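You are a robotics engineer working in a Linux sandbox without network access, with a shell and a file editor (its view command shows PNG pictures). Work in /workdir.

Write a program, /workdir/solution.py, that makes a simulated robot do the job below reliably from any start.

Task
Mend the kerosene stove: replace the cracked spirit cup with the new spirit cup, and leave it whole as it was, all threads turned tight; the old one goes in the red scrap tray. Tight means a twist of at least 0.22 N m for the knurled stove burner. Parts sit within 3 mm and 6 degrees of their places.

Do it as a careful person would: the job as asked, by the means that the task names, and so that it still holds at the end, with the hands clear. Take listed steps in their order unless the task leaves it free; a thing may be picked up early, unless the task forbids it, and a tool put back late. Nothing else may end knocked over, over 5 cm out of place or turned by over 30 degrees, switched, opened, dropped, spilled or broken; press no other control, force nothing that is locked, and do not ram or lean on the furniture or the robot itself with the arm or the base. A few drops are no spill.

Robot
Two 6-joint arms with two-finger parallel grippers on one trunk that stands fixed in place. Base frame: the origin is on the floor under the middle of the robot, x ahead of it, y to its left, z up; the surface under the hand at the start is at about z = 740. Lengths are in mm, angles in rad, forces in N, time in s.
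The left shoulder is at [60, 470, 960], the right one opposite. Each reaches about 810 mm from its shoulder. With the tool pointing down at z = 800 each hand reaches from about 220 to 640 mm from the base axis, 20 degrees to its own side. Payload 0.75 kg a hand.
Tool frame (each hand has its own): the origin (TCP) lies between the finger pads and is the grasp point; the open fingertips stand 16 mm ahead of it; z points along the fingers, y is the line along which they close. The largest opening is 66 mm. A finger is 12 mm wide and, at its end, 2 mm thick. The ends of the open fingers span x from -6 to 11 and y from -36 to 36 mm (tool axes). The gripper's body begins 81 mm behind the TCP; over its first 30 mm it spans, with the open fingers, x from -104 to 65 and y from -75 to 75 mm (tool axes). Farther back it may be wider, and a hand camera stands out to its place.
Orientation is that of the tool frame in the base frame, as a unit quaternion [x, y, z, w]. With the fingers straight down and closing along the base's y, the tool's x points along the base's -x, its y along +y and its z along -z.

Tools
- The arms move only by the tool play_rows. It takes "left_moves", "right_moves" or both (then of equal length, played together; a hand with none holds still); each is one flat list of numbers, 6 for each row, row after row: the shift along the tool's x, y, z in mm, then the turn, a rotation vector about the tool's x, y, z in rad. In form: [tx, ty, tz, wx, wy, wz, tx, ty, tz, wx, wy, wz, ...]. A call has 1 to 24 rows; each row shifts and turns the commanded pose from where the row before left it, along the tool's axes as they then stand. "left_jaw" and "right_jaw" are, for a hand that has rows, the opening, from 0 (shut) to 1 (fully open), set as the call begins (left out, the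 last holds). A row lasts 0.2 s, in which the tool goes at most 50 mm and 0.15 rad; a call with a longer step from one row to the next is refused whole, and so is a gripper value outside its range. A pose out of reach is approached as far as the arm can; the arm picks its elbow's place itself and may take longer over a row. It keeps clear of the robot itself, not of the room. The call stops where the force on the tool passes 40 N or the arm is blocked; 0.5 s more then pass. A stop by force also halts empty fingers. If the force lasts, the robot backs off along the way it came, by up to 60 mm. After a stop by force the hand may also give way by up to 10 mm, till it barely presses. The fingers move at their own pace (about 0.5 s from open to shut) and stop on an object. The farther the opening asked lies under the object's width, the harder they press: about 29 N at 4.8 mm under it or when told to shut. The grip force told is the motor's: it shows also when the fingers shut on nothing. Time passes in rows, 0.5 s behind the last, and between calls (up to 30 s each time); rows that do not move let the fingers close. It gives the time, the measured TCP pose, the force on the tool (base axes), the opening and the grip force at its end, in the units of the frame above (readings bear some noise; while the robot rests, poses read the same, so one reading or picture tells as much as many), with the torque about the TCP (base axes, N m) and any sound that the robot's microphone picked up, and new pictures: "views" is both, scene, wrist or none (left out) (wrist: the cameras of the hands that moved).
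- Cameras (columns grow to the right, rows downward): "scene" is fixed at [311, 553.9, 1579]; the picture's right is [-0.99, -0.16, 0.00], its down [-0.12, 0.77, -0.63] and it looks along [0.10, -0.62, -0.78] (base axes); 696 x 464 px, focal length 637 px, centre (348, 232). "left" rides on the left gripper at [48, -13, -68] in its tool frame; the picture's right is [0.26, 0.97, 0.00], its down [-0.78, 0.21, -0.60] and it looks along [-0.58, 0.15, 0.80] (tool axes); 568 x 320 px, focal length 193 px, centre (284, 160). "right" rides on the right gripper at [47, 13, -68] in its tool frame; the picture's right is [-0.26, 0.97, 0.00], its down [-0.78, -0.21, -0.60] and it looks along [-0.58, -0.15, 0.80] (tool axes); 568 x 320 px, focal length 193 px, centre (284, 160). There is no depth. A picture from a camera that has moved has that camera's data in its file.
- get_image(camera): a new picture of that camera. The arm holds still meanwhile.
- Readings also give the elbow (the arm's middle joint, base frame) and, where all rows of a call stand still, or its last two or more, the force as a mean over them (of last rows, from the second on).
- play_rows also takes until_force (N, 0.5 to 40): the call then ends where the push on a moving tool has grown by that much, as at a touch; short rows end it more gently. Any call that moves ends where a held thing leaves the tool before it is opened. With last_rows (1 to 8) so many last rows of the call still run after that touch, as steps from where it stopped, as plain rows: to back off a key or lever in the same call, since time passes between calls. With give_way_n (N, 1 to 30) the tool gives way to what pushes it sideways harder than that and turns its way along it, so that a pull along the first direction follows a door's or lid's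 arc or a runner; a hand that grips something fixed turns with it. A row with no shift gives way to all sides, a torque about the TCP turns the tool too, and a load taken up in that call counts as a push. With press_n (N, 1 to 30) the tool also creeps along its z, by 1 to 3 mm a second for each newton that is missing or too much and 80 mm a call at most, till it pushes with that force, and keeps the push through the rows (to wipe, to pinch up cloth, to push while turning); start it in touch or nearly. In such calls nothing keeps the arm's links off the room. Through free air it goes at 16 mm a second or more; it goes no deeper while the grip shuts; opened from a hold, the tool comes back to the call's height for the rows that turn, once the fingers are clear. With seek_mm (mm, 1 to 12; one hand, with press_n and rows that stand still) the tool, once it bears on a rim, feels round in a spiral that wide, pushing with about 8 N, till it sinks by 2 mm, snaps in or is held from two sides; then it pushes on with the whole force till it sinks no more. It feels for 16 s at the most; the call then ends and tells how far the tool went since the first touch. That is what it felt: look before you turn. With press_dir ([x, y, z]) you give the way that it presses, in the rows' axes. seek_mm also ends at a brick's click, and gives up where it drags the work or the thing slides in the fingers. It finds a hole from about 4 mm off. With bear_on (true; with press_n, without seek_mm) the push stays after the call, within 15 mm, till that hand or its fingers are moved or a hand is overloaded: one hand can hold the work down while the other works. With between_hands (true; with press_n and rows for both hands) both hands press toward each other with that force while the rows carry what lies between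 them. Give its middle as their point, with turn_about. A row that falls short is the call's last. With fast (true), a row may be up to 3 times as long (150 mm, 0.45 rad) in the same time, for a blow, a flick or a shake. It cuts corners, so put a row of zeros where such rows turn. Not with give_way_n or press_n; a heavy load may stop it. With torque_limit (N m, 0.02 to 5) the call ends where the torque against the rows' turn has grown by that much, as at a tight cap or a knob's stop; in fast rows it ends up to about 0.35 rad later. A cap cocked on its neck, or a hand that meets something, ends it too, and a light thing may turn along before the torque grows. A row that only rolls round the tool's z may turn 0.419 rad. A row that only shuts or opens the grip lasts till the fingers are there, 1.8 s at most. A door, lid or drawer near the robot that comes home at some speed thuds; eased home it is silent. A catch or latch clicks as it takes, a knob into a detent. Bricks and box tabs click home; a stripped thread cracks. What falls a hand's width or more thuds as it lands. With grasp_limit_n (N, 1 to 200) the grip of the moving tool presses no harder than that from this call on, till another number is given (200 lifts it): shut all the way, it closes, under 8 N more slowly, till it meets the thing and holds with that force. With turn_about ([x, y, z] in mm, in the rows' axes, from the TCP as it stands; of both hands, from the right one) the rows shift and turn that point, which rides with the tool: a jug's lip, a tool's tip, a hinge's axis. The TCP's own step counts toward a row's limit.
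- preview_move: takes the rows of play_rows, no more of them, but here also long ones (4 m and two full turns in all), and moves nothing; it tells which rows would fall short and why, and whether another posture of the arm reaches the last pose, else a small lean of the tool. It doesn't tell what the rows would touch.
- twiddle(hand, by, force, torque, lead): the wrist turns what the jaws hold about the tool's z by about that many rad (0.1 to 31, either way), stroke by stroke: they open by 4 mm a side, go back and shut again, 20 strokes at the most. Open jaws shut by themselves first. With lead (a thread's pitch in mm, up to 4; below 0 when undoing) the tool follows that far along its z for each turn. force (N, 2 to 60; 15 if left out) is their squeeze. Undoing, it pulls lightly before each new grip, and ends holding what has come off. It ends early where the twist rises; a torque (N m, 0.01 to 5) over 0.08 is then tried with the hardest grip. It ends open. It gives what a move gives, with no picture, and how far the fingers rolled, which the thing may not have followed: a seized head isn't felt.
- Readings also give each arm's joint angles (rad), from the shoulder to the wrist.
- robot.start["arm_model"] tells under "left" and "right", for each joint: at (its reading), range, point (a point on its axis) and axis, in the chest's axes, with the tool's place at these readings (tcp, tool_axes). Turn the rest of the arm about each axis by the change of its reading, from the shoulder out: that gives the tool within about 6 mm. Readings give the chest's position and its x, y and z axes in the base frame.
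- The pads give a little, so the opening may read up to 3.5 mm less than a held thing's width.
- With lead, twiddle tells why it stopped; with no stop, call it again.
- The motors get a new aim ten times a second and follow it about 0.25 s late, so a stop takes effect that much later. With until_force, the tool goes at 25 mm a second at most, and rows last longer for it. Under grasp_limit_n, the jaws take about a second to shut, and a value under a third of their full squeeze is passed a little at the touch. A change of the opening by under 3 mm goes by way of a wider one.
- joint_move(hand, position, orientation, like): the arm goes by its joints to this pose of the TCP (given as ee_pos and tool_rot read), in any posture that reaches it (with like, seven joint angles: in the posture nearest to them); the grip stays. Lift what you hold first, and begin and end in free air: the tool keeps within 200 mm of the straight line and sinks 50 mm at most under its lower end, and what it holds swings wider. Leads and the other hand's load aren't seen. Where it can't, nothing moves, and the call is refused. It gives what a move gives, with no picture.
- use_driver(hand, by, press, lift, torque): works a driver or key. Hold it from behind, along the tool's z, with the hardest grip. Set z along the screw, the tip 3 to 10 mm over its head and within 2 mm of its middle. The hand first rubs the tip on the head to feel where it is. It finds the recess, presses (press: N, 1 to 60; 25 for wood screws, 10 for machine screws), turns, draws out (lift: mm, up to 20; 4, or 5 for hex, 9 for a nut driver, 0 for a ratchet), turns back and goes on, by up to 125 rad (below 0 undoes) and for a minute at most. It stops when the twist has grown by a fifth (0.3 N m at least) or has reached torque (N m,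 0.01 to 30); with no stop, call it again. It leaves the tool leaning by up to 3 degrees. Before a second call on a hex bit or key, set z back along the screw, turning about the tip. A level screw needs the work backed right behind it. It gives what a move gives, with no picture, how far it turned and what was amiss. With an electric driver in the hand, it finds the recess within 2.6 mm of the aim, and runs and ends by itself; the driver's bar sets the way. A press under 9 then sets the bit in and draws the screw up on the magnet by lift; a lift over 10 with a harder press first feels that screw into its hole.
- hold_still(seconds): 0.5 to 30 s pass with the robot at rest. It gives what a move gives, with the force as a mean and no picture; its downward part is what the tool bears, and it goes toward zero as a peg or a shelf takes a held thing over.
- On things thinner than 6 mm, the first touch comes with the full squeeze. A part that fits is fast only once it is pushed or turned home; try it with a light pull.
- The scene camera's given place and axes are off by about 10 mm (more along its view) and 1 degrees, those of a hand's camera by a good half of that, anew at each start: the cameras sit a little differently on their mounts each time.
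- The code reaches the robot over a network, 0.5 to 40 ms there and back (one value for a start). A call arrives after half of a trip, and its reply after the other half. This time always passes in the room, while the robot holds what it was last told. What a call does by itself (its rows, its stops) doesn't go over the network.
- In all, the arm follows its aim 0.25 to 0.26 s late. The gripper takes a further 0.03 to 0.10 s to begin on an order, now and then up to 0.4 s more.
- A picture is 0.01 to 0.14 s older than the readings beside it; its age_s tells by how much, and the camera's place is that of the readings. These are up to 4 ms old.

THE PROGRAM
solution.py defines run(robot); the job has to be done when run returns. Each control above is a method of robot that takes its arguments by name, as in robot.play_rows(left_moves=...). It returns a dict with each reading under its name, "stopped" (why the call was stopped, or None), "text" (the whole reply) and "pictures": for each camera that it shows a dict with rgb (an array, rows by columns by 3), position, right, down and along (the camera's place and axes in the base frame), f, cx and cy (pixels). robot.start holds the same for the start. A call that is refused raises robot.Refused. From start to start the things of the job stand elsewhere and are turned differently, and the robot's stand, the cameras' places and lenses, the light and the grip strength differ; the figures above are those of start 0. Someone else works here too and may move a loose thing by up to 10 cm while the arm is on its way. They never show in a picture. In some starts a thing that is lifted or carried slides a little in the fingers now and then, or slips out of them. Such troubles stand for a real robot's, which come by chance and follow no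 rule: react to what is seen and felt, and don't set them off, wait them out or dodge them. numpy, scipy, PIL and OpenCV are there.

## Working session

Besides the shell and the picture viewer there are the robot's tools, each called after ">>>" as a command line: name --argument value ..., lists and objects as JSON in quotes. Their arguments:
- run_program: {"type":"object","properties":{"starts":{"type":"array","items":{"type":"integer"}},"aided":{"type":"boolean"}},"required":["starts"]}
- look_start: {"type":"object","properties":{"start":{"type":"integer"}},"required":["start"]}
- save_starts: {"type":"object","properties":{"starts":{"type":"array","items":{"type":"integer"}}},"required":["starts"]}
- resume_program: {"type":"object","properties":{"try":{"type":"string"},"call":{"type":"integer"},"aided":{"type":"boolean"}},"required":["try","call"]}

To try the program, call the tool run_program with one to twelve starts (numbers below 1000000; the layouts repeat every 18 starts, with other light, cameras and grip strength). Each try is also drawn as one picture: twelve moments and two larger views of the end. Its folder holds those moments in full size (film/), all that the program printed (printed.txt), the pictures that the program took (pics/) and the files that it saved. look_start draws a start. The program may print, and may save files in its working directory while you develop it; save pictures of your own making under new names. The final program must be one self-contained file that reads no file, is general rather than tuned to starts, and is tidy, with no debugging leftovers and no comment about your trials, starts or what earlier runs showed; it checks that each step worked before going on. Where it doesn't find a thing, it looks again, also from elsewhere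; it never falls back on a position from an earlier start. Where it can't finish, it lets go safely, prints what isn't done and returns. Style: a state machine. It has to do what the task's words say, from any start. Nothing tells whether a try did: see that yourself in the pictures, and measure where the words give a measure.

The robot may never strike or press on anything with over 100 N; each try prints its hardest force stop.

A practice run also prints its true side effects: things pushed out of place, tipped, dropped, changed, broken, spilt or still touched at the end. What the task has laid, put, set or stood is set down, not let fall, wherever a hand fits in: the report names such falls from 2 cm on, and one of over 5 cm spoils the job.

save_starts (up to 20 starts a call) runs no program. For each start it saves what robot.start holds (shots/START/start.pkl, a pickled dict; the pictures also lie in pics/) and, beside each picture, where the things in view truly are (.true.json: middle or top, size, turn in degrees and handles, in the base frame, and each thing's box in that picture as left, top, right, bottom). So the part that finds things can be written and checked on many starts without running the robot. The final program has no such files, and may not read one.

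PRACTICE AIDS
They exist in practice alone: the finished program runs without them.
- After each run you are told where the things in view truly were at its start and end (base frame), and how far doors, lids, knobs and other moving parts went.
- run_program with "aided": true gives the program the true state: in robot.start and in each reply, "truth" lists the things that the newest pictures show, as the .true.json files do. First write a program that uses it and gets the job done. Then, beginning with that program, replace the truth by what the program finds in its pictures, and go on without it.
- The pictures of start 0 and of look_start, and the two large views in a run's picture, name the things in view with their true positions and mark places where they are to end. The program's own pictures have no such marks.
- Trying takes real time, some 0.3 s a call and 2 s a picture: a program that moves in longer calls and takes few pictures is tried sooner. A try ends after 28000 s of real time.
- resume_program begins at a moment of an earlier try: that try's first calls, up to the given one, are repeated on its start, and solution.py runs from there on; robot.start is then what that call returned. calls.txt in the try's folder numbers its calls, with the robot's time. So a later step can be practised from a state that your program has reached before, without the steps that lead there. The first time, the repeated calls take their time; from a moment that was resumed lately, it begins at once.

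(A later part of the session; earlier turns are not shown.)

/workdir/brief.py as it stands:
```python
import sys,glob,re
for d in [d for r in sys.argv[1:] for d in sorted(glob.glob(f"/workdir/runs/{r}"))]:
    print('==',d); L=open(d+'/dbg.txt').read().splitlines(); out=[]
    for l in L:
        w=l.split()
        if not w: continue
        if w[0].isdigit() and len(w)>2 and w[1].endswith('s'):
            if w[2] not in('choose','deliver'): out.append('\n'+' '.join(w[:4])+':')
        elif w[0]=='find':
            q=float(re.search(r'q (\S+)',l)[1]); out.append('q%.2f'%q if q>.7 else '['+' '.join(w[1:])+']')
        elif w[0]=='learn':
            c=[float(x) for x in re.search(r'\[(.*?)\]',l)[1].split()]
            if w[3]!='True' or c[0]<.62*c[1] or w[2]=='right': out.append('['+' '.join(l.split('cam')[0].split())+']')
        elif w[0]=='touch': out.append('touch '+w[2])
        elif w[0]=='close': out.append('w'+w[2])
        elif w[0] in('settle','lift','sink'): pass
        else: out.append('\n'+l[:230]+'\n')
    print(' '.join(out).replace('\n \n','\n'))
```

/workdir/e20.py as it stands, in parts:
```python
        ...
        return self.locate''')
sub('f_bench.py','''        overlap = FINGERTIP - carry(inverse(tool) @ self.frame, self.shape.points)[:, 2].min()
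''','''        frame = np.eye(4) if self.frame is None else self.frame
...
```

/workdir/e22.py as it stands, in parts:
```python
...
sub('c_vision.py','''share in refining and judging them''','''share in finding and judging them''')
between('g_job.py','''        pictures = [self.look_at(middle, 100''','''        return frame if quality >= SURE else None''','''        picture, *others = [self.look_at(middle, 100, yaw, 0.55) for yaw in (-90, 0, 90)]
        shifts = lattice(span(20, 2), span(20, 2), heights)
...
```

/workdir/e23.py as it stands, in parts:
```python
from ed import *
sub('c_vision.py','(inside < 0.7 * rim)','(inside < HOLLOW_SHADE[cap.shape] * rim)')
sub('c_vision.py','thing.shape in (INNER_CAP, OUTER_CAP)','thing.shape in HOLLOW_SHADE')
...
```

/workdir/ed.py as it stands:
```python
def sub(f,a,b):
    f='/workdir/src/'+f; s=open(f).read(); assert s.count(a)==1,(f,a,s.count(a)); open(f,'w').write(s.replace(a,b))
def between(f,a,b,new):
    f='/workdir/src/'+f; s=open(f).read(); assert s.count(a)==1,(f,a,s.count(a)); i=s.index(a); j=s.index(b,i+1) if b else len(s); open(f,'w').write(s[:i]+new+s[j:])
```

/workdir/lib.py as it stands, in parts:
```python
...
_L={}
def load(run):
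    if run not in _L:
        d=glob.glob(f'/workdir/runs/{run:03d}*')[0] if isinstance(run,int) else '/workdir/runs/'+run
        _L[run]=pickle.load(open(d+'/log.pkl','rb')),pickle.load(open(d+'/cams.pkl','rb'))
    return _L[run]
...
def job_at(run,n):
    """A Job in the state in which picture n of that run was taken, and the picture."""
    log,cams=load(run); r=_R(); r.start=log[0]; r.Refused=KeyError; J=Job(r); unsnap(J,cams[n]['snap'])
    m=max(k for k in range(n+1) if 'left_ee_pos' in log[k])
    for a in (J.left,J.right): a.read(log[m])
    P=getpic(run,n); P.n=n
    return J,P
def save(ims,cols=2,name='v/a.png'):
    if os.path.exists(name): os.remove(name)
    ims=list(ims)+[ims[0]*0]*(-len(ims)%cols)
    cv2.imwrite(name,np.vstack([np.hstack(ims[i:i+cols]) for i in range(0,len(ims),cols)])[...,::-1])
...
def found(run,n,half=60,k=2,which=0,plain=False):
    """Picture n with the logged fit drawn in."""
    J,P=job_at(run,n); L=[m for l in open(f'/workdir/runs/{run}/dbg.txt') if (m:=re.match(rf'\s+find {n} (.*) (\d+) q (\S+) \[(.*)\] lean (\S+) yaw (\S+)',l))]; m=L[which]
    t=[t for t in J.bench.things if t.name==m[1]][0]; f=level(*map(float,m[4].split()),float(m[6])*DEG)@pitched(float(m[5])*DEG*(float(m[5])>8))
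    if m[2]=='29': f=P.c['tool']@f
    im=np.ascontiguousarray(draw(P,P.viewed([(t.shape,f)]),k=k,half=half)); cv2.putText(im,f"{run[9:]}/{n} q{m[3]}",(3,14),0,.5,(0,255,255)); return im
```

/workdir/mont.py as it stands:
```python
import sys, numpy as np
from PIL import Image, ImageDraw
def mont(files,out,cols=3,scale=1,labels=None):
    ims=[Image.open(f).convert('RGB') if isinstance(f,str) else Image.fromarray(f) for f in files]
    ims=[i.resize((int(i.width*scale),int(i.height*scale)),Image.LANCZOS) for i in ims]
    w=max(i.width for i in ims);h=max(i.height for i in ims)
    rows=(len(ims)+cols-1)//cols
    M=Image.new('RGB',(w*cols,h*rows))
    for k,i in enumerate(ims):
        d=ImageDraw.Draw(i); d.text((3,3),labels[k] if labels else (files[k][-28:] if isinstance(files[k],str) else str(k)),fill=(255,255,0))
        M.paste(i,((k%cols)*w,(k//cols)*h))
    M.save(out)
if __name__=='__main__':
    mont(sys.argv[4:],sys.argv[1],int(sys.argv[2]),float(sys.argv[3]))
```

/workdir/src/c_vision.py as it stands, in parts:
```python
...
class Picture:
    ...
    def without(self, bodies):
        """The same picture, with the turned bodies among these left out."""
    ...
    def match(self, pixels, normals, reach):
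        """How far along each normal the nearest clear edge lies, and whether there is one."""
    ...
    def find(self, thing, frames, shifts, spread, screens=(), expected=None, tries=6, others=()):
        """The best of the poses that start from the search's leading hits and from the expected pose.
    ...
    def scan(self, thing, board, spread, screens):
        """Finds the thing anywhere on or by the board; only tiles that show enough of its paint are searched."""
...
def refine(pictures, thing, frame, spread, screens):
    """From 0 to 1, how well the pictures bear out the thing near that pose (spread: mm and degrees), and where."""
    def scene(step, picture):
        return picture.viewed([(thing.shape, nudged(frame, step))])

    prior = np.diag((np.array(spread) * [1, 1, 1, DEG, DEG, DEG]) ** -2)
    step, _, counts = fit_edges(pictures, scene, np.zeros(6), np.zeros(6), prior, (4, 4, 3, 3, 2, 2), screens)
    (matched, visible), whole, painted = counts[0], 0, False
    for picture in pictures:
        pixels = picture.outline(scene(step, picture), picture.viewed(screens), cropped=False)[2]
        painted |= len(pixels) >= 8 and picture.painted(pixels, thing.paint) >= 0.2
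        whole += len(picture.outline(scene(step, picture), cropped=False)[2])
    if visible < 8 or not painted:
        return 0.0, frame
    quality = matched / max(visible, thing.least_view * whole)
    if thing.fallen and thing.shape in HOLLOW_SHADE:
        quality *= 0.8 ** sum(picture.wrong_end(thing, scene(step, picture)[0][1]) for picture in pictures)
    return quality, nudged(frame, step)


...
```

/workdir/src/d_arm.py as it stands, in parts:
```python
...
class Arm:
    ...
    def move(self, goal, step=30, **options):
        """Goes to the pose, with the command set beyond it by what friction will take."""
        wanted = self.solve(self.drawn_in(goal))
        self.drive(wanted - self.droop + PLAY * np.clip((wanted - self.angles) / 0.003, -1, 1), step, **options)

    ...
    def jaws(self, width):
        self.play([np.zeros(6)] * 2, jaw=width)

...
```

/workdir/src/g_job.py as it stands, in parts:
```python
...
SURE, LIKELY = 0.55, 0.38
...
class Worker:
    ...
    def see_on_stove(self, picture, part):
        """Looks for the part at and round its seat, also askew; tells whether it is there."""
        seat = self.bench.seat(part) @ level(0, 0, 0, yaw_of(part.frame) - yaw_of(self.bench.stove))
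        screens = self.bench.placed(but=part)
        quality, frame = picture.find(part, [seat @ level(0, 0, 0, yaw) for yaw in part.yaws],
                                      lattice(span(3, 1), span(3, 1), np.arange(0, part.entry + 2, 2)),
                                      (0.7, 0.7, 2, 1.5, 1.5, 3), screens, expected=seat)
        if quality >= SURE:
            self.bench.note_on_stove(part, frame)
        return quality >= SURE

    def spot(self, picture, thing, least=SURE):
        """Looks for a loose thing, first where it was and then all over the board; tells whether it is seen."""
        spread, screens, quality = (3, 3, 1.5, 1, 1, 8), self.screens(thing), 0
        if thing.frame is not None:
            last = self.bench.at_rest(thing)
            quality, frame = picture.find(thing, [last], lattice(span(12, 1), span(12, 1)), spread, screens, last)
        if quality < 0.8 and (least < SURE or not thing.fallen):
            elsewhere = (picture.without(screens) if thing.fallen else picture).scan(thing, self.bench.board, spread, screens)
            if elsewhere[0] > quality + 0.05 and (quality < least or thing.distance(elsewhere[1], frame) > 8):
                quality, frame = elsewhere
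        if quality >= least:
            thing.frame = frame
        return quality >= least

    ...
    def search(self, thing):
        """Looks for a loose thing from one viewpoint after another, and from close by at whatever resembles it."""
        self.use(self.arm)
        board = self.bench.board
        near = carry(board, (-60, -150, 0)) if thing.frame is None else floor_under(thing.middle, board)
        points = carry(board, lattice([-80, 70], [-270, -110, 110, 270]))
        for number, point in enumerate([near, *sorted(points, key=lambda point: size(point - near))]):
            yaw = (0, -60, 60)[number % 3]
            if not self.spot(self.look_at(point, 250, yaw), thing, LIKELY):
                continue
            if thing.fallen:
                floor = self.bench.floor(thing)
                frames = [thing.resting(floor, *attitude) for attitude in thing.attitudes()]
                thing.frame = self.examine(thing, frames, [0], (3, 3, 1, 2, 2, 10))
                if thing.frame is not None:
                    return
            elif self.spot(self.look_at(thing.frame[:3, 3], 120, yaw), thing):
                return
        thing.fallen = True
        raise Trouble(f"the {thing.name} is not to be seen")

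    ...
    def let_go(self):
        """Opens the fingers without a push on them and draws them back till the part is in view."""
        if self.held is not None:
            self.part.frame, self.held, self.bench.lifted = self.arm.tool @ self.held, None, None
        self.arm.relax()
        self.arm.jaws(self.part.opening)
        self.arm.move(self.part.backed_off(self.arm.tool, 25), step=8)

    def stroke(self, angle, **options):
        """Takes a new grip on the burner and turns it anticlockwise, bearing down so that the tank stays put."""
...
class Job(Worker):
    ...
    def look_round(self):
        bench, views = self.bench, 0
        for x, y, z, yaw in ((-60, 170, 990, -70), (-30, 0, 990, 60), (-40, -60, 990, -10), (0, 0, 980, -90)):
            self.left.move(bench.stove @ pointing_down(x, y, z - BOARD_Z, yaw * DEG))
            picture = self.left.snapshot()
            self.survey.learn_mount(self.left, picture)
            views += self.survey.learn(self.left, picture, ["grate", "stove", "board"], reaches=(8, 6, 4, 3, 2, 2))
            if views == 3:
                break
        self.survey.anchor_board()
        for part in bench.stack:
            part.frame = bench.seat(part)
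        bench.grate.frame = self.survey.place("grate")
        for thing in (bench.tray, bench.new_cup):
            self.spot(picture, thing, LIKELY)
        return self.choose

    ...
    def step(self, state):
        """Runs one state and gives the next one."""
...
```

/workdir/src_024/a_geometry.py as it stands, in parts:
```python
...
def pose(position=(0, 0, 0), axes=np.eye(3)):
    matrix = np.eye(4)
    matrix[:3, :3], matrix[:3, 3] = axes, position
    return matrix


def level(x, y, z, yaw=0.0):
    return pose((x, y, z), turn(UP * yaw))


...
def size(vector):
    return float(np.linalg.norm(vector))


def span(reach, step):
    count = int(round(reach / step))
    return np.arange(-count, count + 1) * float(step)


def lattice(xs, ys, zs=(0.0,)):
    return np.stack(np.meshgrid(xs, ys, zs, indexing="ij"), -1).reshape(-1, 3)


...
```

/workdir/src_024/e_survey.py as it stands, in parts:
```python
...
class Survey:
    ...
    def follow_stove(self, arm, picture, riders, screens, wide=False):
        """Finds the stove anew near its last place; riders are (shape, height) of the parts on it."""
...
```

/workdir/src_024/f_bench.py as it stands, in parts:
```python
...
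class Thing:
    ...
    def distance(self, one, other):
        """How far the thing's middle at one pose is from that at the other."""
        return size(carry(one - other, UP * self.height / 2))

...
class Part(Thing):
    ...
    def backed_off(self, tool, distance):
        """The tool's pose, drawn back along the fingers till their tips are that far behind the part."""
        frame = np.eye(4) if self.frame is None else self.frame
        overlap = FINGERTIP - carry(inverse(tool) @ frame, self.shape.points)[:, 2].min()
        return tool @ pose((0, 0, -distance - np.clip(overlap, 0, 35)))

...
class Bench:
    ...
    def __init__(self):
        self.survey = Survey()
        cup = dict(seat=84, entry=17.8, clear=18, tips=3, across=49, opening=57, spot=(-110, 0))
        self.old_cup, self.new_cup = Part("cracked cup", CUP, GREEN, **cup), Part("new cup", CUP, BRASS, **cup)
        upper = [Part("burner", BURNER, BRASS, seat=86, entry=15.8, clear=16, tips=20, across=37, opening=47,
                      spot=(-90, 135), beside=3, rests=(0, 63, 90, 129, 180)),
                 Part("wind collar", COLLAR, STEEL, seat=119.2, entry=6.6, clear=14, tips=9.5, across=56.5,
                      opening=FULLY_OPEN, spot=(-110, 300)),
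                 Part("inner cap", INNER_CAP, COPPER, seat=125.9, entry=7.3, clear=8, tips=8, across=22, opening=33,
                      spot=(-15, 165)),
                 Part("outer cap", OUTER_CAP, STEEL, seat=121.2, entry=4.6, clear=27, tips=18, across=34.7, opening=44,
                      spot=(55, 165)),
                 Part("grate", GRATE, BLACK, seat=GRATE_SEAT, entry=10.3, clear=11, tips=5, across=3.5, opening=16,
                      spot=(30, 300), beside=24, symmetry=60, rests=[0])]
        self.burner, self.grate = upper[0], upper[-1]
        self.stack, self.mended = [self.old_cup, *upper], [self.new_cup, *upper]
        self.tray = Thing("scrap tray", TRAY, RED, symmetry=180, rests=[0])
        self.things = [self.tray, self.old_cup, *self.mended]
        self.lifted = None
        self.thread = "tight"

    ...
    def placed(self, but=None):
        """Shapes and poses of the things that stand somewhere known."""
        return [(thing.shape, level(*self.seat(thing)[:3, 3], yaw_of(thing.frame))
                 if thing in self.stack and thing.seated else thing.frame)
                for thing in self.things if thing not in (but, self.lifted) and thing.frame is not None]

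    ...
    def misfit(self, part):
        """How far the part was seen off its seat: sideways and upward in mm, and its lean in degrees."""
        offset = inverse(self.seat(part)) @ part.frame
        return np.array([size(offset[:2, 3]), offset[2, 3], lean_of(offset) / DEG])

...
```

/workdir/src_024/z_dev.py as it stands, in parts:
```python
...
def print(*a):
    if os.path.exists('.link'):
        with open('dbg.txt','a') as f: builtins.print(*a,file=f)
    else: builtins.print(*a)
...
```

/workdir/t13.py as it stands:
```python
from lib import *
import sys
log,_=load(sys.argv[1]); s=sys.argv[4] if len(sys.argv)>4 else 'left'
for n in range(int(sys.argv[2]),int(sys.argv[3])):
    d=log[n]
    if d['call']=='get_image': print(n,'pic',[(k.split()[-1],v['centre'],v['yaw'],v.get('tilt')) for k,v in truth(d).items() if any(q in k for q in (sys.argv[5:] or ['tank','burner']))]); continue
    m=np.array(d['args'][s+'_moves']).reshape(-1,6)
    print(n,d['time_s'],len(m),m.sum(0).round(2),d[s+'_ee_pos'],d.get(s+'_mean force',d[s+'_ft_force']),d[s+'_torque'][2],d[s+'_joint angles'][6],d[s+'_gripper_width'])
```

View /workdir/v/a.png

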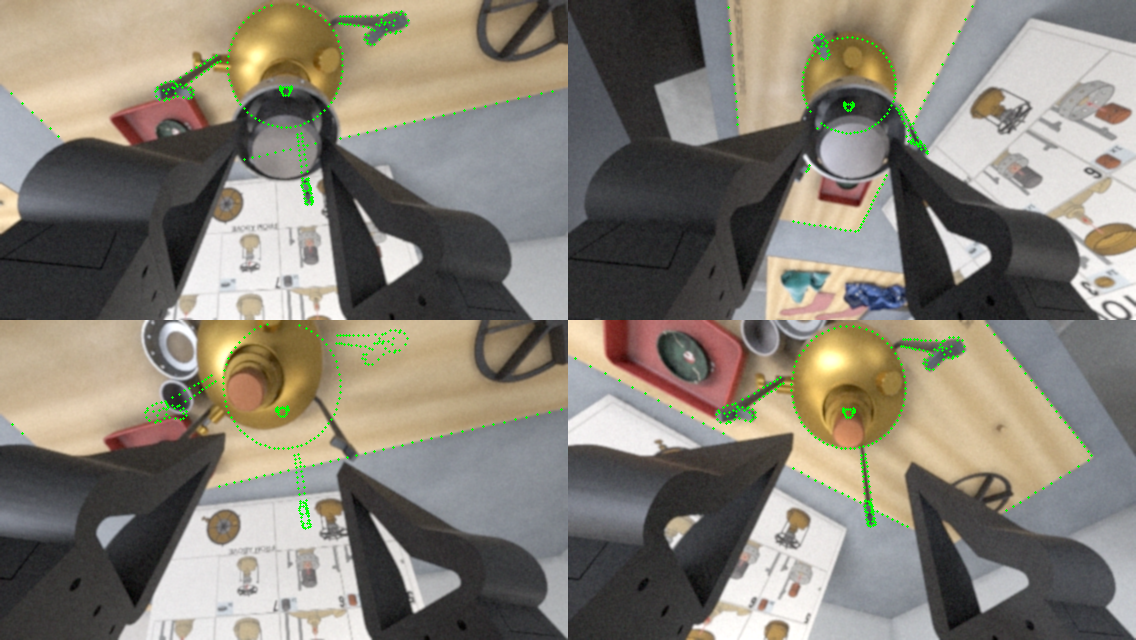

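```bash
cd /workdir; cat > t24.py <<'E'
import glob,pickle,re,numpy as np,collections
np.set_printoptions(linewidth=200,precision=1,suppress=True)
Z=collections.defaultdict(list); H=collections.defaultdict(list); W=collections.defaultdict(list)
for d in sorted(glob.glob('runs/025*')):
    st=''
    for l in open(d+'/dbg.txt'):
        w=l.split()
        if w and w[0].isdigit(): st=w[2]
        m=re.match(r'\s+find (\d+) (.*) (\d+) q (\S+) \[(.*)\] lean (\S+)',l)
        if m and float(m[4])>.5:
            p=list(map(float,m[5].split()))
            if st=='pick_up' and m[3]=='1': Z[m[2]].append(p[2]-749)
            if st=='fit' and m[3]=='29': H[m[2]].append(p[2])
    log=pickle.load(open(d+'/log.pkl','rb'))
    for e in log[1:]:
        a=e['args']
        if a.get('left_jaw') and not any(a['left_moves']): W[round(a['left_jaw']*66)].append(e['left_gripper_width'])
for n,D in(('z',Z),('held',H)):
    for k,v in D.items(): print(n,k,np.sort(v))
for k,v in W.items(): print(k,np.sort(v)[:8],max(v))
E
python3 t24.py; grep -A12 '^486 .*pick_up' runs/025_start110/dbg.txt | cut -c1-150; python3 t13.py 025_start110 490 499; for s in 101 102 105; do grep -B7 'Trouble' runs/025_start$s/dbg.txt | grep -v ' choose\| deliver' | cut -c1-150; echo; done
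```

```text
z cracked cup [-0.2  0.   0.   0.2  0.6  0.6  1.4  1.5  1.6]
z new cup [-4.1 -3.1 -1.5 -1.2 -1.1 -0.8 -0.4 -0.4 -0.2 -0.2 -0.2 -0.2 -0.2 -0.1 -0.1  0.   0.   0.1  0.2  0.2  0.3]
z burner [-0.6 -0.2 -0.1  0.1  0.2  0.3  0.3  0.4  0.4  0.5  1.   1.7]
z wind collar [-0.7 -0.2  0.1  0.2  0.2  0.3  0.4  0.4  0.7  0.8  1.   1.5]
z inner cap [-1.  -0.3  0.7  0.8  1.3  1.6  1.6  1.6  1.8  1.9  2.1  2.3]
z outer cap [-1.4 -1.3 -0.8 -0.7 -0.6 -0.6 -0.3 -0.3 -0.2  0.   0.1  0.1  0.9 15.7 17.9 31.3 31.5 32.4 32.6]
z grate [-1.5  0.1  0.1  0.2  0.4  0.4  0.7  0.9  1.   1.1  1.2  1.9]
held new cup [16.3 16.5 17.  17.2 17.4 17.5 17.6 17.6 17.7 17.9 18.  20. ]
held burner [34.9 35.2 35.2 35.4 35.4 35.6 35.7 35.8 35.9 35.9 36.9 36.9 37. ]
held wind collar [23.7 24.  24.4 24.7 24.7 24.9 25.1 25.3 25.3 25.4 26.  29.4]
held inner cap [21.1 22.2 23.6 23.8 23.9 24.  24.2 25.1 25.1 25.8 25.9 26.5]
held outer cap [31.4 31.8 31.9 32.1 32.1 32.2 32.3 32.4 33.  33.3 33.6 33.8 33.9 35.7]
held grate [18.7 18.8 19.4 19.7 19.8 20.1 20.1 20.7 20.8 20.9 20.9 21.1]
16 [15.4 15.4 15.4 15.4 15.4 15.4 15.5 15.5] 15.6
44 [42.2 42.5 42.8 43.3 43.3 43.3 43.5 43.5] 44.5
33 [32.5 32.5 32.6 32.6 32.7 32.7 32.7 32.8] 33.6
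66 [65.9 65.9 65.9 65.9 65.9 65.9 66.  66. ] 66.1
47 [46.4 46.4 46.4 46.4 46.4 46.4 46.5 46.5] 47.2
57 [56.6 56.6 56.7 56.8 56.8 56.8 56.9 57. ] 57.6
486 730s pick_up outer cap
    find 489 outer cap 1 q 0.96 [482.  240.9 747.6] lean 0.7 yaw 14.8
    settle 490 [ 0.4  0.9  0.1  0.  -0.2 -0. ]
    settle 496 [ 0.2 -0.3  1.3 -0.2  0.   0.2]
    close 497 34.6 32.9
    lift 498 34.6 [-0.2 -1.1 -3.9]
498 745s deliver outer cap
498 745s fit outer cap
    find 502 outer cap 29 q 0.76 [ 2.9  0.1 32.1] lean 180.0 yaw -40.0
    learn 502 left True [146 191  30  30] [448.18  78.12  -0.17] cam [-0.1 -0.   0.1 -0.  -0.   0. ]
    settle 507 [-0.   0.3 -0.5  0.3 -0.1 -0.1]
    sink 510 -0.4 [ 1.2 -0.1  3.1]
    sink 514 7.6 [ 2.9 -2.5 13.2]
490 736.3 4 [ 1.74 -0.52 32.31 -0.    0.01 -0.01] [487.8, 241.3, 799.7] [-0.6, 0.5, 2.5] -0.05 0.003 43.8
491 737.9 5 [ 0.12 -0.3  19.46 -0.   -0.    0.01] [488.5, 241.1, 780.1] [-0.2, -0.2, 3.5] 0.0 0.003 43.8
492 738.8 2 [ 0.71  0.52 -0.   -0.    0.    0.  ] [487.7, 241.3, 779.3] [1.4, -0.4, 2.1] 0.02 0.003 43.8
493 739.7 2 [-1.64  0.79 -5.09 -0.   -0.01  0.  ] [487.3, 242.1, 779.4] [1.7, -1.3, -1.7] 0.09 0.002 43.8
494 740.7 2 [-1.42  0.39 -2.77 -0.   -0.01 -0.  ] [487.4, 242.2, 779.4] [3.6, -2.6, -1.5] 0.03 0.002 43.8
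495 741.6 2 [-0.86  0.26 -1.52 -0.   -0.    0.  ] [488.3, 242.9, 779.2] [6.5, -3.1, -3.8] -0.01 0.002 43.8
496 742.5 2 [-0.46 -0.69 -0.    0.   -0.   -0.  ] [488.0, 242.4, 779.3] [4.6, -3.5, -2.4] -0.11 0.002 43.8
497 743.7 2 [0. 0. 0. 0. 0. 0.] [487.4, 242.5, 779.3] [3.45, -1.58, -0.51] -0.03 0.007 34.6
498 745.2 5 [ -3.18  -0.7  -15.6   -0.    -0.01   0.  ] [486.6, 243.2, 788.7] [-0.2, -1.1, -3.9] 0.0 0.007 34.6
    close 112 36.6 25.5
    settle 118 [ 0.2  0.8 -1.7  0.2 -0.   0.1]
    close 119 36.6 25.6
    settle 125 [0.3 0.5 0.2 0.1 0.  0. ]
    close 126 36.6 26.0
    learn 134 left True [181 228  36  36] [403.35 121.95  -0.18] cam [-0.1  0.  -0.1  0.  -0.  -0. ]
    find 134 burner 1 q 0.42 [403.3 122.3 836. ] lean 1.5 yaw -1.1
Trouble in unscrew: the burner has not risen off its thread

    settle 32 [-0.3  0.   1.2 -0.1  0.1 -0.2]
    settle 33 [-0.2 -0.3  0.8  0.1 -0.1  0.2]
    close 34 34.6 33.3
    lift 35 34.6 [-6.2  6.8 -3.3]
35 62s put_aside outer cap
   STOP 37 stopped in row 4 (left hand): the held thing left the tool; the commanded pose is now the measured one
Trouble in put_aside: stopped in row 4 (left hand): the held thing left the tool; the commanded pose is now the measured one
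--
    settle 436 [-0.6 -0.1 -0.7 -0.   0.  -0.2]
    close 437 34.3 33.2
    lift 438 34.3 [-0.9 -0.2 -4. ]
438 699s fit outer cap
    find 442 outer cap 29 q 0.88 [ 3.1  0.1 32.2] lean 179.8 yaw -29.7
    learn 442 left True [ 98 121  19  19] [397.22  27.92  -1.08] cam [0.1 0.  0.1 0.  0.  0. ]
Trouble in fit: something keeps the left hand from its place

    find 178 cracked cup 1 q 0.79 [318.   47.4 749.5] lean 0.4 yaw -44.9
    find 178 cracked cup 5 q 0.71 [317.9  47.5 749.3] lean 2.6 yaw -0.0
178 291s pick_up cracked cup
    learn 183 right True [69 71 68 85] [453.59 133.76   0.04] cam [ 0. -0.  0.  0.  0.  0.]
    find 186 cracked cup 1 q 0.88 [316.3  46.8 750.5] lean 0.4 yaw -44.8
    settle 188 [ 1.  -0.7  2.8  0.2 -0.1 -0.3]
Trouble in pick_up: something keeps the right hand from its place
--
    settle 259 [ 0.5 -0.2 -0.3 -0.1 -0.3 -0. ]
    settle 261 [-0.7  0.1  0.  -0.   0.1  0.2]
    close 262 49.0 32.7
    lift 263 49.0 [ 1.1 -1.2 -3.7]
263 417s fit new cup
   STOP 264 stopped in row 7 (left hand): the held thing left the tool; the commanded pose is now the measured one
Trouble in fit: stopped in row 7 (left hand): the held thing left the tool; the commanded pose is now the measured one
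```

```bash
cd /workdir; python3 t13.py 025_start102 441 456; python3 t13.py 025_start105 187 193 right; python3 brief.py 025_start101 | grep -A8 ' unscrew' | head -9 | cut -c1-250; for s in 103 104; do grep -A8 ' scrap crack' runs/025_start$s/dbg.txt | grep 'scrap\|touch' | cut -c1-140; done;  python3 - <<'E'
from lib import *
r='025_start101'
ns=[int(m[1]) for l in open(f'runs/{r}/dbg.txt') if (m:=re.match(r'\s+find (\d+) burner 1 ',l))]
save([found(r,n,45,3) for n in ns[:8]],4)
E
```

```text
441 704.3 2 [ 0.12  5.74  0.66  0.01 -0.01 -0.  ] [407.3, 31.5, 944.2] [8.9, -11.1, 1.1] 0.09 0.351 34.3
442 pic []
443 707.7 9 [ 2.53 -5.95 35.12 -0.01 -0.01  0.01] [407.7, 31.6, 909.2] [8.3, -10.5, -1.0] 0.05 0.351 34.3
444 708.6 2 [ 0.6  -1.79  0.15 -0.   -0.    0.01] [406.4, 30.4, 907.3] [8.2, -11.9, -0.4] -0.03 0.351 34.3
445 709.6 2 [ 0.3  -0.84 -0.    0.    0.   -0.  ] [406.3, 30.4, 907.4] [6.6, -8.6, 0.0] -0.04 0.351 34.3
446 710.5 2 [ 0.2  -0.56 -0.    0.    0.   -0.  ] [404.3, 31.6, 907.4] [-1.1, 2.2, -3.6] -0.08 0.351 34.3
447 711.5 2 [-1.34 -0.48 -0.    0.   -0.01 -0.  ] [405.2, 29.3, 907.9] [3.8, -4.8, -0.8] -0.06 0.351 34.3
448 712.4 2 [ 0.1   0.66 -0.   -0.    0.    0.  ] [405.2, 29.6, 906.1] [8.1, -11.0, -0.6] -0.02 0.351 34.3
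449 713.4 2 [-1.2   0.14 -3.41 -0.   -0.   -0.  ] [404.8, 30.8, 907.4] [-1.5, 1.9, -2.0] -0.04 0.351 34.3
450 714.3 2 [-1.01 -0.17 -1.37  0.   -0.   -0.  ] [406.8, 28.3, 911.5] [8.3, -10.9, 0.2] -0.08 0.351 34.3
451 715.2 2 [ 2.52  0.77  3.3  -0.    0.01  0.  ] [405.7, 30.0, 906.8] [9.3, -12.8, -0.1] -0.01 0.351 34.3
452 716.2 2 [-0.99 -0.24 -2.86  0.   -0.   -0.  ] [404.6, 31.3, 907.0] [-1.7, 1.4, -4.2] -0.03 0.351 34.3
453 717.1 2 [-1.44 -0.45 -1.6   0.   -0.01 -0.  ] [406.3, 29.5, 913.1] [3.3, -2.9, -0.3] -0.05 0.351 34.3
454 719.1 7 [ -1.06   2.24 -28.22  -0.01   0.02   0.  ] [405.6, 30.9, 946.4] [-5.3, 7.1, -3.7] 0.0 0.351 34.3
455 720.0 2 [ 1.55  0.11  3.83  0.    0.01 -0.01] [404.4, 31.0, 944.5] [-5.8, 6.5, -1.8] -0.06 0.354 34.3
187 311.8 4 [ 4.67 -0.75 25.72 -0.01  0.01 -0.02] [319.4, 48.4, 788.8] [0.6, 1.6, 2.1] -0.08 2.283 56.9
188 312.8 2 [-2.79 -1.46  2.45  0.   -0.01 -0.  ] [318.1, 45.1, 782.6] [2.9, 4.3, 0.8] -0.05 2.281 56.9
189 314.3 5 [-2.91  1.6  14.99  0.    0.    0.02] [318.2, 45.9, 771.8] [0.4, 1.2, 1.5] 0.09 2.281 56.9
190 315.3 2 [-0.22  1.4   0.11 -0.   -0.    0.  ] [317.7, 42.7, 766.5] [-6.5, -11.1, 1.2] 0.11 2.283 56.9
191 316.2 2 [ 0.87  1.71 -2.32 -0.01  0.    0.  ] [319.5, 46.4, 767.8] [3.1, 5.9, 0.0] 0.07 2.283 56.9
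192 317.2 2 [-1.02 -0.51 -4.21 -0.    0.   -0.  ] [318.9, 44.9, 766.7] [3.9, 8.8, -1.3] 0.05 2.283 56.9
88 135s unscrew burner: w36.6 w36.6 w36.6 w36.6 [134 burner 1 q 0.42 [403.3 122.3 836. ] lean 1.5 yaw -1.1] 
Trouble in unscrew: the burner has not risen off its thread
134 219s recover burner: 
137 223s locate burner: [140 burner 1 q 0.42 [403.6 121.9 836.6] lean 1.2 yaw -1.1] q0.72 
147 237s unscrew burner: w36.9 w36.9 w36.9 w37.2 q0.72 
193 351s take_off burner: [195 burner 1 q 0.69 [403.4 121.3 841.2] lean 0.7 yaw -0.2] w36.6 
199 361s put_aside burner: [203 burner 29 q 0.70 [-1.2 0.2 36.1] lean 179.7 yaw -29.7] touch 1.0 q0.72 [209 burner 8 q 0.69 [299. 262.7 749.8] lean 0.3 yaw -0.0] 
209 375s take_off cracked: [213 cracked cup 1 q 0.69 [403.7 122.4 832.5] lean 1.0 yaw -1.1] w48.6 
221 393s scrap cracked: q0.74 q0.94 touch -1.1 [237 cracked cup 1 q 0.66 [ 338.6 -102.3 753.2] lean 0.4 yaw 178.2] [237 cracked cup 9 q 0.64 [ 338.2 -102.3 751.5] lean 0.7 yaw -0.0] 
151 247s scrap cracked cup
    find 155 scrap tray 1 q 0.80 [452.9  45.4 746.7] lean 0.7 yaw -0.5
    touch 159 3.5 [-1.3  2.3 -3.5  0.2  0.  -0. ] [-8.6  8.6  7.2]
173 272s scrap cracked cup
    touch 179 0.2 [-0.9  0.3 -0.2 -0.1 -0.2 -0.2] [-1.3  1.6 10. ]
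214 338s scrap cracked cup
    find 218 scrap tray 1 q 0.86 [ 458.  -110.8  747.8] lean 0.2 yaw 0.5
218 345s scrap cracked cup
    find 222 scrap tray 1 q 0.88 [ 458.  -110.   748.4] lean 0.4 yaw 0.7
    touch 226 0.2 [ 0.1  0.1 -0.2  0.4 -0.4 -0.1] [-6.1 -6.   8. ]
```

View /workdir/v/a.png

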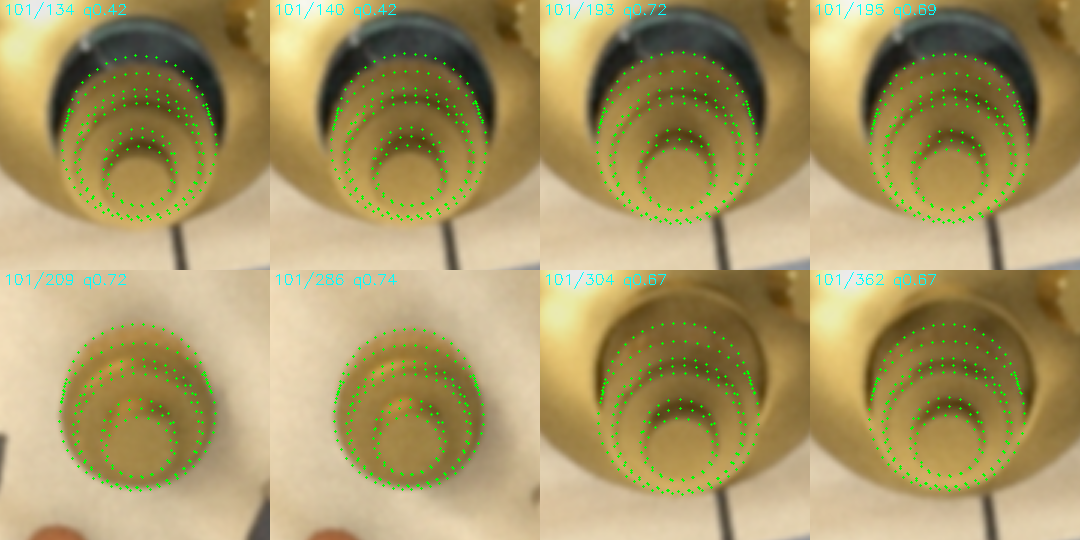

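```bash
cd /workdir; grep -A26 '^151 .*scrap crack' runs/025_start103/dbg.txt | cut -c1-140; python3 - <<'E'
from lib import *
r='025_start103'
ns=[(int(m[1]),m[2]) for l in open(f'runs/{r}/dbg.txt') if (m:=re.match(r'\s+find (\d+) (scrap tray|cracked cup) ',l))]
ims=[]
for n in sorted({n for n,_ in ns if 154<n<186}):
    k=[a for b,a in ns if b==n]; ims.append(found(r,n,80,2,which=k.index('scrap tray') if 'scrap tray' in k else 0))
save(ims[:6],3)
E
```

```text
151 247s scrap cracked cup
    find 155 cracked cup 29 q 0.78 [ 2.1  0.2 21.7] lean 179.4 yaw -29.5
    find 155 scrap tray 1 q 0.80 [452.9  45.4 746.7] lean 0.7 yaw -0.5
    sink 159 11.5 [-8.6  8.6  7.2]
    touch 159 3.5 [-1.3  2.3 -3.5  0.2  0.  -0. ] [-8.6  8.6  7.2]
    find 163 cracked cup 1 q 0.79 [455.7  42.4 753.6] lean 0.5 yaw -60.5
    find 163 cracked cup 6 q 0.77 [455.6  42.4 753.3] lean 0.6 yaw 0.0
163 263s choose cracked cup
163 263s pick_up new cup
    find 166 new cup 1 q 0.93 [330.6  27.  748.6] lean 0.4 yaw -0.0
    settle 168 [-0.3 -0.2 -1.2  0.1 -0.  -0.3]
    settle 174 [ 0.1 -0.3  1.2  0.1 -0.2  0. ]
    close 175 48.7 32.5
    lift 176 48.7 [ 1.8 -1.7 -3.7]
176 279s deliver new cup
176 279s fit new cup
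    find 180 new cup 29 q 0.86 [ 2.6  0.  17.6] lean 179.1 yaw -30.0
    learn 180 left True [79 93 20 20] [398.49 229.8    0.23] cam [ 0.  -0.  -0.1  0.   0.   0. ]
    settle 185 [ 0.4 -0.3  1.6 -0.1  0.1 -0.1]
    sink 187 -2.3 [0.7 0.2 2. ]
    sink 189 8.5 [-0.7  0.6  8.2]
    touch 189 0.5 [ 0.5  0.4 -0.5  0.1 -0.1  0.3] [-0.7  0.6  8.2]
192 300s locate new cup
    learn 196 left True [129 149  33  34] [398.35 229.94   0.23] cam [ 0.1 -0.1  0.1  0.   0.   0. ]
    find 196 new cup 1 q 0.93 [397.8 229.3 833.5] lean 0.4 yaw -0.0
196 303s choose new cup
196 303s pick_up burner
```

View /workdir/v/a.png

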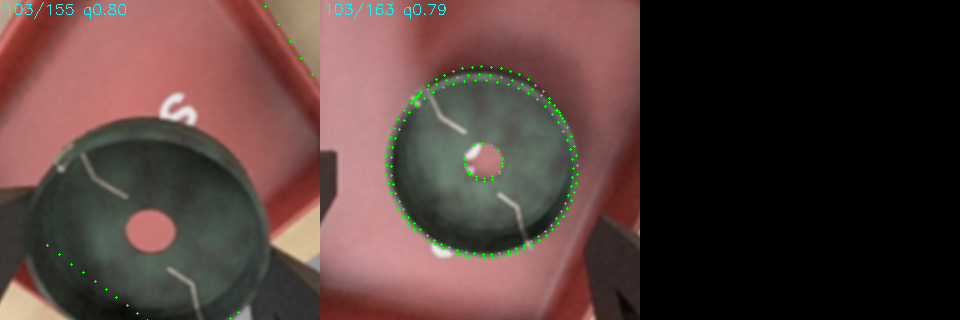

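```bash
cd /workdir; for d in runs/025*; do echo $d $(grep 'scrap tray' $d/dbg.txt | awk '{$1="";$3="";$4="";$5="";print}' | sed 's/lean.*yaw//' | tr -s ' '); done;  python3 - <<'E'
from lib import *
ims=[found('025_start103',155,None,1),found('025_start104',222,None,1),found('025_start104',218,None,1),found('025_start110',210,None,1)]
save(ims,2)
E
```

```text
runs/025_start100 9 q 0.94 [441.4 -55.2 750. ] -0.5 203 q 0.65 [443.7 -49.4 746.1] -0.3 203 q 0.80 [434.5 -57.3 749.1] -90.4 460 q 0.80 [433.6 -66.1 747. ] -91.3 460 q 0.92 [432.4 -62.9 750.3] 90.0 463 q 0.92 [433.8 -65.5 747.3] -90.1
runs/025_start101 9 q 0.99 [ 340.3 -102.2 750.4] 80.7 226 q 0.94 [ 339.2 -104.3 747.3] 80.5 483 q 0.79 [ 340. -104.9 746.5] 78.8 483 q 0.82 [350.4 -99.1 747.4] -9.9 486 q 0.92 [ 339. -105. 749.1] 79.8
runs/025_start102 9 q 0.56 [ 441.1 -140.9 748.5] -0.6 230 q 0.53 [ 440.2 -153.5 749. ] 0.4 230 q 1.00 [ 435.6 -163.6 749. ] -90.3 232 q 0.95 [ 433.8 -165.1 748.4] -90.7 501 q 0.99 [ 433.6 -166. 748.9] -90.8 504 q 0.85 [ 433.2 -165.1 749.2] -91.3
runs/025_start103 9 q 0.92 [449. 41.6 749. ] -1.1 155 q 0.80 [452.9 45.4 746.7] -0.5 385 q 0.88 [455.4 41.5 746. ] -0.6 388 q 0.76 [448.4 37.5 749.9] -0.1 388 q 0.88 [447.3 34.1 750.1] -90.6
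runs/025_start104 9 q 0.93 [454.2 -99. 749.2] 0.1 218 q 0.86 [ 458. -110.8 747.8] 0.5 222 q 0.88 [ 458. -110. 748.4] 0.7 480 q 0.58 [444.8 -98.1 748.8] 0.4 480 q 0.89 [ 453.4 -105.9 748.7] 89.7 483 q 0.76 [ 453.7 -106.3 748.8] 88.8 483 q 0.73 [ 452.7 -106.2 749.8] -90.7
runs/025_start105 9 q 0.99 [457.1 -45.3 747.2] -79.1 221 q 1.03 [456.9 -45.2 747.8] -79.1 518 q 0.96 [453.7 -43.2 751.8] -79.3 521 q 0.99 [456. -44.3 748.2] -79.2
runs/025_start106 9 q 0.93 [501.4 -6.6 749.2] -0.6 236 q 0.74 [488.3 -5.9 749. ] -0.6 236 q 1.00 [493. -15.1 745.6] -90.4 518 q 0.71 [494.5 -17.8 748.4] -90.8 518 q 0.67 [500.5 -8. 749.1] -0.6 521 q 0.94 [496.4 -15. 747.9] -90.3
runs/025_start107 9 q 0.96 [437.2 -46.9 750.3] 72.0 158 q 1.03 [436.9 -47.4 750.2] 71.3 403 q 0.68 [441.1 -48. 744.8] 70.7 403 q 0.68 [441.9 -49.1 743.6] 72.3 406 q 0.97 [442.6 -50. 741.7] 70.8
runs/025_start108 9 q 0.93 [447. -65.1 750. ] -1.6 195 q 0.59 [444.7 -77.9 752.1] -3.0 195 q 0.95 [443.3 -69.5 746.9] -91.5 468 q 0.74 [438.8 -74.8 748. ] -91.2 468 q 0.77 [441.7 -78. 743.4] 88.5 471 q 0.79 [440.7 -74.8 747.4] -91.3 471 q 0.97 [443.2 -78.1 742.3] 88.6
runs/025_start109 11 q 0.78 [454.6 49.5 748.4] -92.5 177 q 1.03 [454.1 49.2 748.6] -93.6 437 q 0.86 [455.6 47.9 742.8] -94.0 440 q 0.98 [453. 48.3 748.9] -93.7
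runs/025_start110 11 q 0.87 [ 489.2 -113.3 747.3] 88.7 210 q 0.98 [ 490. -113.7 748.1] 89.8 1565 q 1.01 [ 492. -116. 748.1] 87.7 1568 q 1.03 [ 491.1 -116. 748.7] 87.1
runs/025_start111 9 q 0.92 [498.7 1.2 749.3] -0.1 175 q 0.65 [498.6 1.8 746.2] 0.2 175 q 0.77 [493.6 -9.4 746.8] -89.8 448 q 0.92 [490.7 -8.3 749.6] -89.6 451 q 1.01 [491.9 -8.9 748.5] -89.9
```

View /workdir/v/a.png

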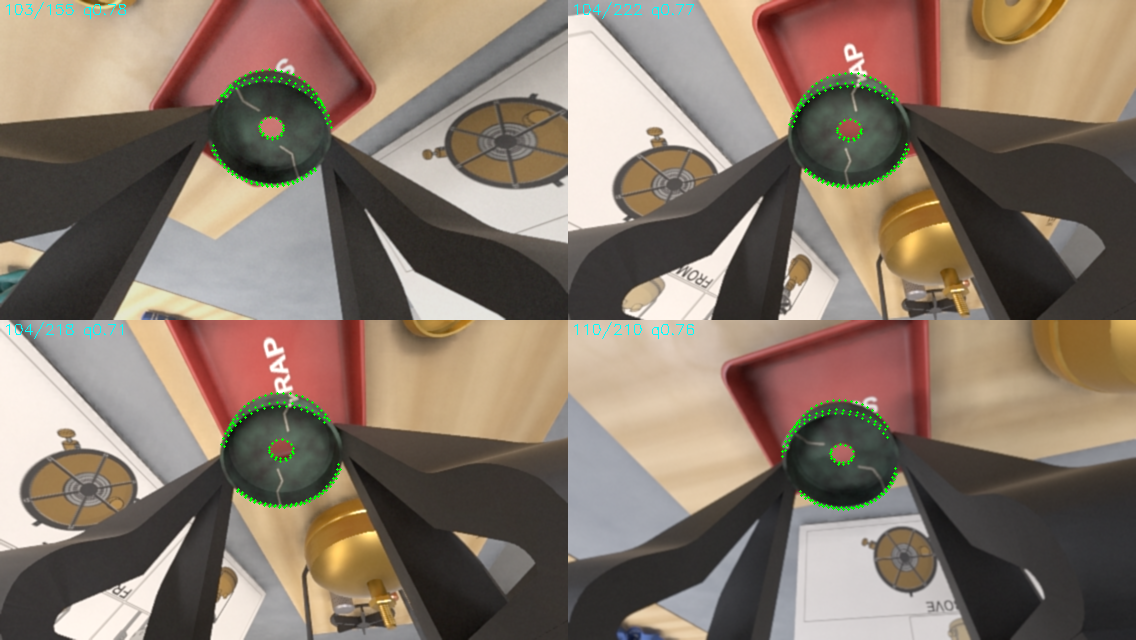

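```bash
cd /workdir; cat > e24.py <<'E'
from ed import *
sub('f_bench.py','tips=18, across=34.7, opening=44','tips=21.5, across=34.7, opening=42.5')
sub('g_job.py','''        self.arm.jaws(self.part.opening)
        self.arm.move(self.part.backed_off(''','''        self.arm.jaws(self.part.opening)
        if self.arm.width < self.part.opening - 1:
            self.arm.jaws(self.arm.width - 3.2)
        self.arm.move(self.part.backed_off(''')
sub('g_job.py','''        """Opens the fingers without a push on them and draws them back till the part is in view."""''','''        """Opens the fingers and draws them back; if their backs meet something, they close a little first."""''')
sub('g_job.py','''        for thing in (bench.tray, bench.new_cup):
            self.spot(picture, thing, LIKELY)
''','')
between('g_job.py','''        screens = self.bench.placed(but=part)
        quality, frame = picture.find(part, [seat @''','''        if quality >= SURE:
            self.bench.note''','''        frames = [seat @ level(0, 0, z, yaw) for yaw in part.yaws for z in np.arange(0, part.entry + 2, 2)]
        quality, frame = picture.find(part, frames, lattice(span(3, 0.5), span(3, 0.5)), (0.7, 0.7, 2, 1.5, 1.5, 3),
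                                      self.bench.placed(but=part), expected=seat)
''')
between('g_job.py','''            quality, frame = picture.find(thing, [last]''','''        if quality >= least:
            thing.frame''','''            frames = [pose(shift) @ last for shift in lattice(span(10, 5), span(10, 5))]
            quality, frame = picture.find(thing, frames, lattice(span(2, 1), span(2, 1)), spread, screens, last)
        if thing is self.bench.tray or quality < 0.8 and (least < SURE or not thing.fallen):
            view = picture.without(screens) if thing.fallen else picture
            better, elsewhere = view.scan(thing, self.bench.board, spread, screens)
            if better > quality + 0.05 and (quality < SURE or 8 < thing.distance(elsewhere, frame) < 2 * thing.radius):
                quality, frame = better, elsewhere
''')
sub('c_vision.py','''    quality = matched / max(visible, thing.least_view * whole)
''','''    quality = matched / max(visible, thing.least_view * whole) - 0.04 * max(abs(step[2]) / spread[2] - 1, 0)
''')
sub('g_job.py','yaw = (0, -60, 60)[number % 3]','yaw = (0, -60, 60)[(number + self.troubles) % 3]')
E
python3 e24.py; cat > t25.py <<'E'
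from lib import *
import lib,sys,time
P_=builtins.print
for d in sorted(glob.glob('runs/'+sys.argv[1])):
    run=d[5:]; st=''; out=[]; seen=set()
    for l in open(d+'/dbg.txt'):
        w=l.split()
        if w and w[0].isdigit(): st=w[2]
        m=re.match(r'\s+find (\d+) (.*) (\d+) q (\S+) \[(.*)\] lean (\S+)',l)
        if m and int(m[1])<520 and m[3]!='29' and (m[1],m[2]) not in seen and st in sys.argv[2].split(',') and any(k in m[2] for k in sys.argv[3:]):
            n=int(m[1]); seen.add((m[1],m[2])); J,P=job_at(run,n); t=[t for t in J.bench.things if t.name==m[2]][0]; R=[]
            lib.print=lambda *a:R.append(a)
            if st in('take_off','locate','unscrew','screw_in'):
                if not J.survey.follow_stove(J.arm,P,[(p.shape,p.seat) for p in J.bench.stack],[]): continue
                ok=J.see_on_stove(P,t); out.append(f'{n} {m[2][:3]} {m[4]}>{R[-1][4][2:]} z{J.bench.misfit(t)[1]:.1f}')
            else:
                ok=J.spot(P,t); p=np.array(m[5].split(),float); out.append(f'{n} {m[2][:3]} {m[4]}>{R[0][4][2:]} z{p[2]-749:.1f}>{t.frame[2,3]-749:.1f} d{size(t.frame[:2,3]-p[:2]):.1f}')
    P_(run[9:],' | '.join(out)); lib._L.clear()
E
(python3 t25.py '025*' pick_up cup > v/a.txt &  python3 t25.py '025*' locate,unscrew,screw_in burner > v/b.txt; wait); cat v/a.txt v/b.txt
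```

```text
100 185 cra 0.80>0.80 z0.6>0.6 d0.0 | 216 new 0.84>0.84 z0.3>0.3 d0.0
101 241 new 0.69>0.68 z-0.2>-0.3 d0.1 | 245 new 0.64>0.64 z-0.8>-0.8 d0.0
102 219 cra 0.83>0.83 z0.6>0.6 d0.0 | 246 new 0.75>0.75 z0.2>0.2 d0.0
103 166 new 0.93>0.93 z-0.4>-0.4 d0.0
104 191 cra 0.09>0.14 z0.4>0.4 d14.9 | 194 cra 0.19>0.19 z-0.2>-0.4 d16.3 | 197 cra 0.88>0.88 z-0.2>-0.2 d0.0 | 200 cra 0.84>0.84 z0.2>0.2 d0.1 | 233 new 0.93>0.93 z-0.2>-0.2 d0.1 | 255 new 0.85>0.85 z-0.1>-0.1 d0.0
105 186 cra 0.88>0.88 z1.5>1.5 d0.0 | 211 cra 0.90>0.90 z1.4>1.4 d0.0 | 235 new 0.93>0.93 z-0.2>-0.2 d0.0 | 258 new 0.79>0.79 z-0.4>-0.4 d0.0 | 281 new 0.87>0.87 z0.1>0.1 d0.0
106 221 cra 0.82>0.82 z1.6>1.6 d0.0 | 252 new 0.85>0.85 z-0.2>-0.2 d0.1
107 173 new 0.86>0.87 z-0.1>-0.1 d0.0 | 177 new 0.92>0.92 z0.2>0.2 d0.0
108 176 cra 0.79>0.80 z0.0>0.2 d0.2 | 208 new 0.68>0.63 z-3.1>-3.1 d0.0 | 238 new 0.61>0.61 z-1.2>-1.2 d0.0
109 189 new 0.63>0.69 z-1.1>-0.6 d0.4
110 197 cra 0.69>0.75 z0.0>-0.4 d0.5 | 224 new 0.66>0.67 z0.0>-0.4 d0.5 | 258 new 0.65>0.58 z-4.1>-4.1 d0.0 | 276 new 0.63>0.63 z-0.2>-0.2 d0.1 | 298 new 0.72>0.72 z-1.5>-1.5 d0.0
111 188 new 0.91>0.91 z0.0>-0.0 d0.1
100 136 bur 0.79>0.74 z8.0 | 280 bur 0.70>0.72 z6.9 | 329 bur 0.79>0.78 z2.3
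101 134 bur 0.42>0.73 z6.8 | 140 bur 0.42>0.70 z6.6 | 143 bur 0.72>0.74 z5.8 | 193 bur 0.72>0.72 z6.4 | 304 bur 0.67>0.65 z6.2 | 362 bur 0.67>0.67 z2.0
102 168 bur 0.86>0.82 z6.1 | 315 bur 0.84>0.79 z4.7 | 368 bur 0.82>0.82 z1.0
103 126 bur 0.85>0.85 z5.7 | 225 bur 0.87>0.82 z5.7 | 273 bur 0.85>0.85 z1.1
104 140 bur 0.86>0.83 z6.3 | 312 bur 0.81>0.75 z5.8 | 363 bur 0.79>0.79 z1.6
105 141 bur 0.87>0.86 z6.1 | 335 bur 0.84>0.79 z4.8 | 386 bur 0.81>0.81 z1.4
106 159 bur 0.85>0.84 z6.2 | 328 bur 0.80>0.76 z5.9 | 386 bur 0.87>0.87 z1.4
107 124 bur 0.85>0.85 z5.4 | 225 bur 0.78>0.77 z5.0 | 281 bur 0.85>0.85 z1.1
108 132 bur 0.82>0.82 z6.6 | 291 bur 0.79>0.75 z6.3 | 343 bur 0.73>0.73 z2.2
109 142 bur 0.82>0.79 z6.0 | 250 bur 0.77>0.72 z5.5 | 309 bur 0.76>0.76 z1.6
110 145 bur 0.84>0.82 z6.7 | 367 bur 0.74>0.73 z6.0 | 423 bur 0.73>0.73 z2.3
111 135 bur 0.84>0.86 z5.7 | 256 bur 0.85>0.83 z5.2 | 318 bur 0.93>0.93 z0.3
```

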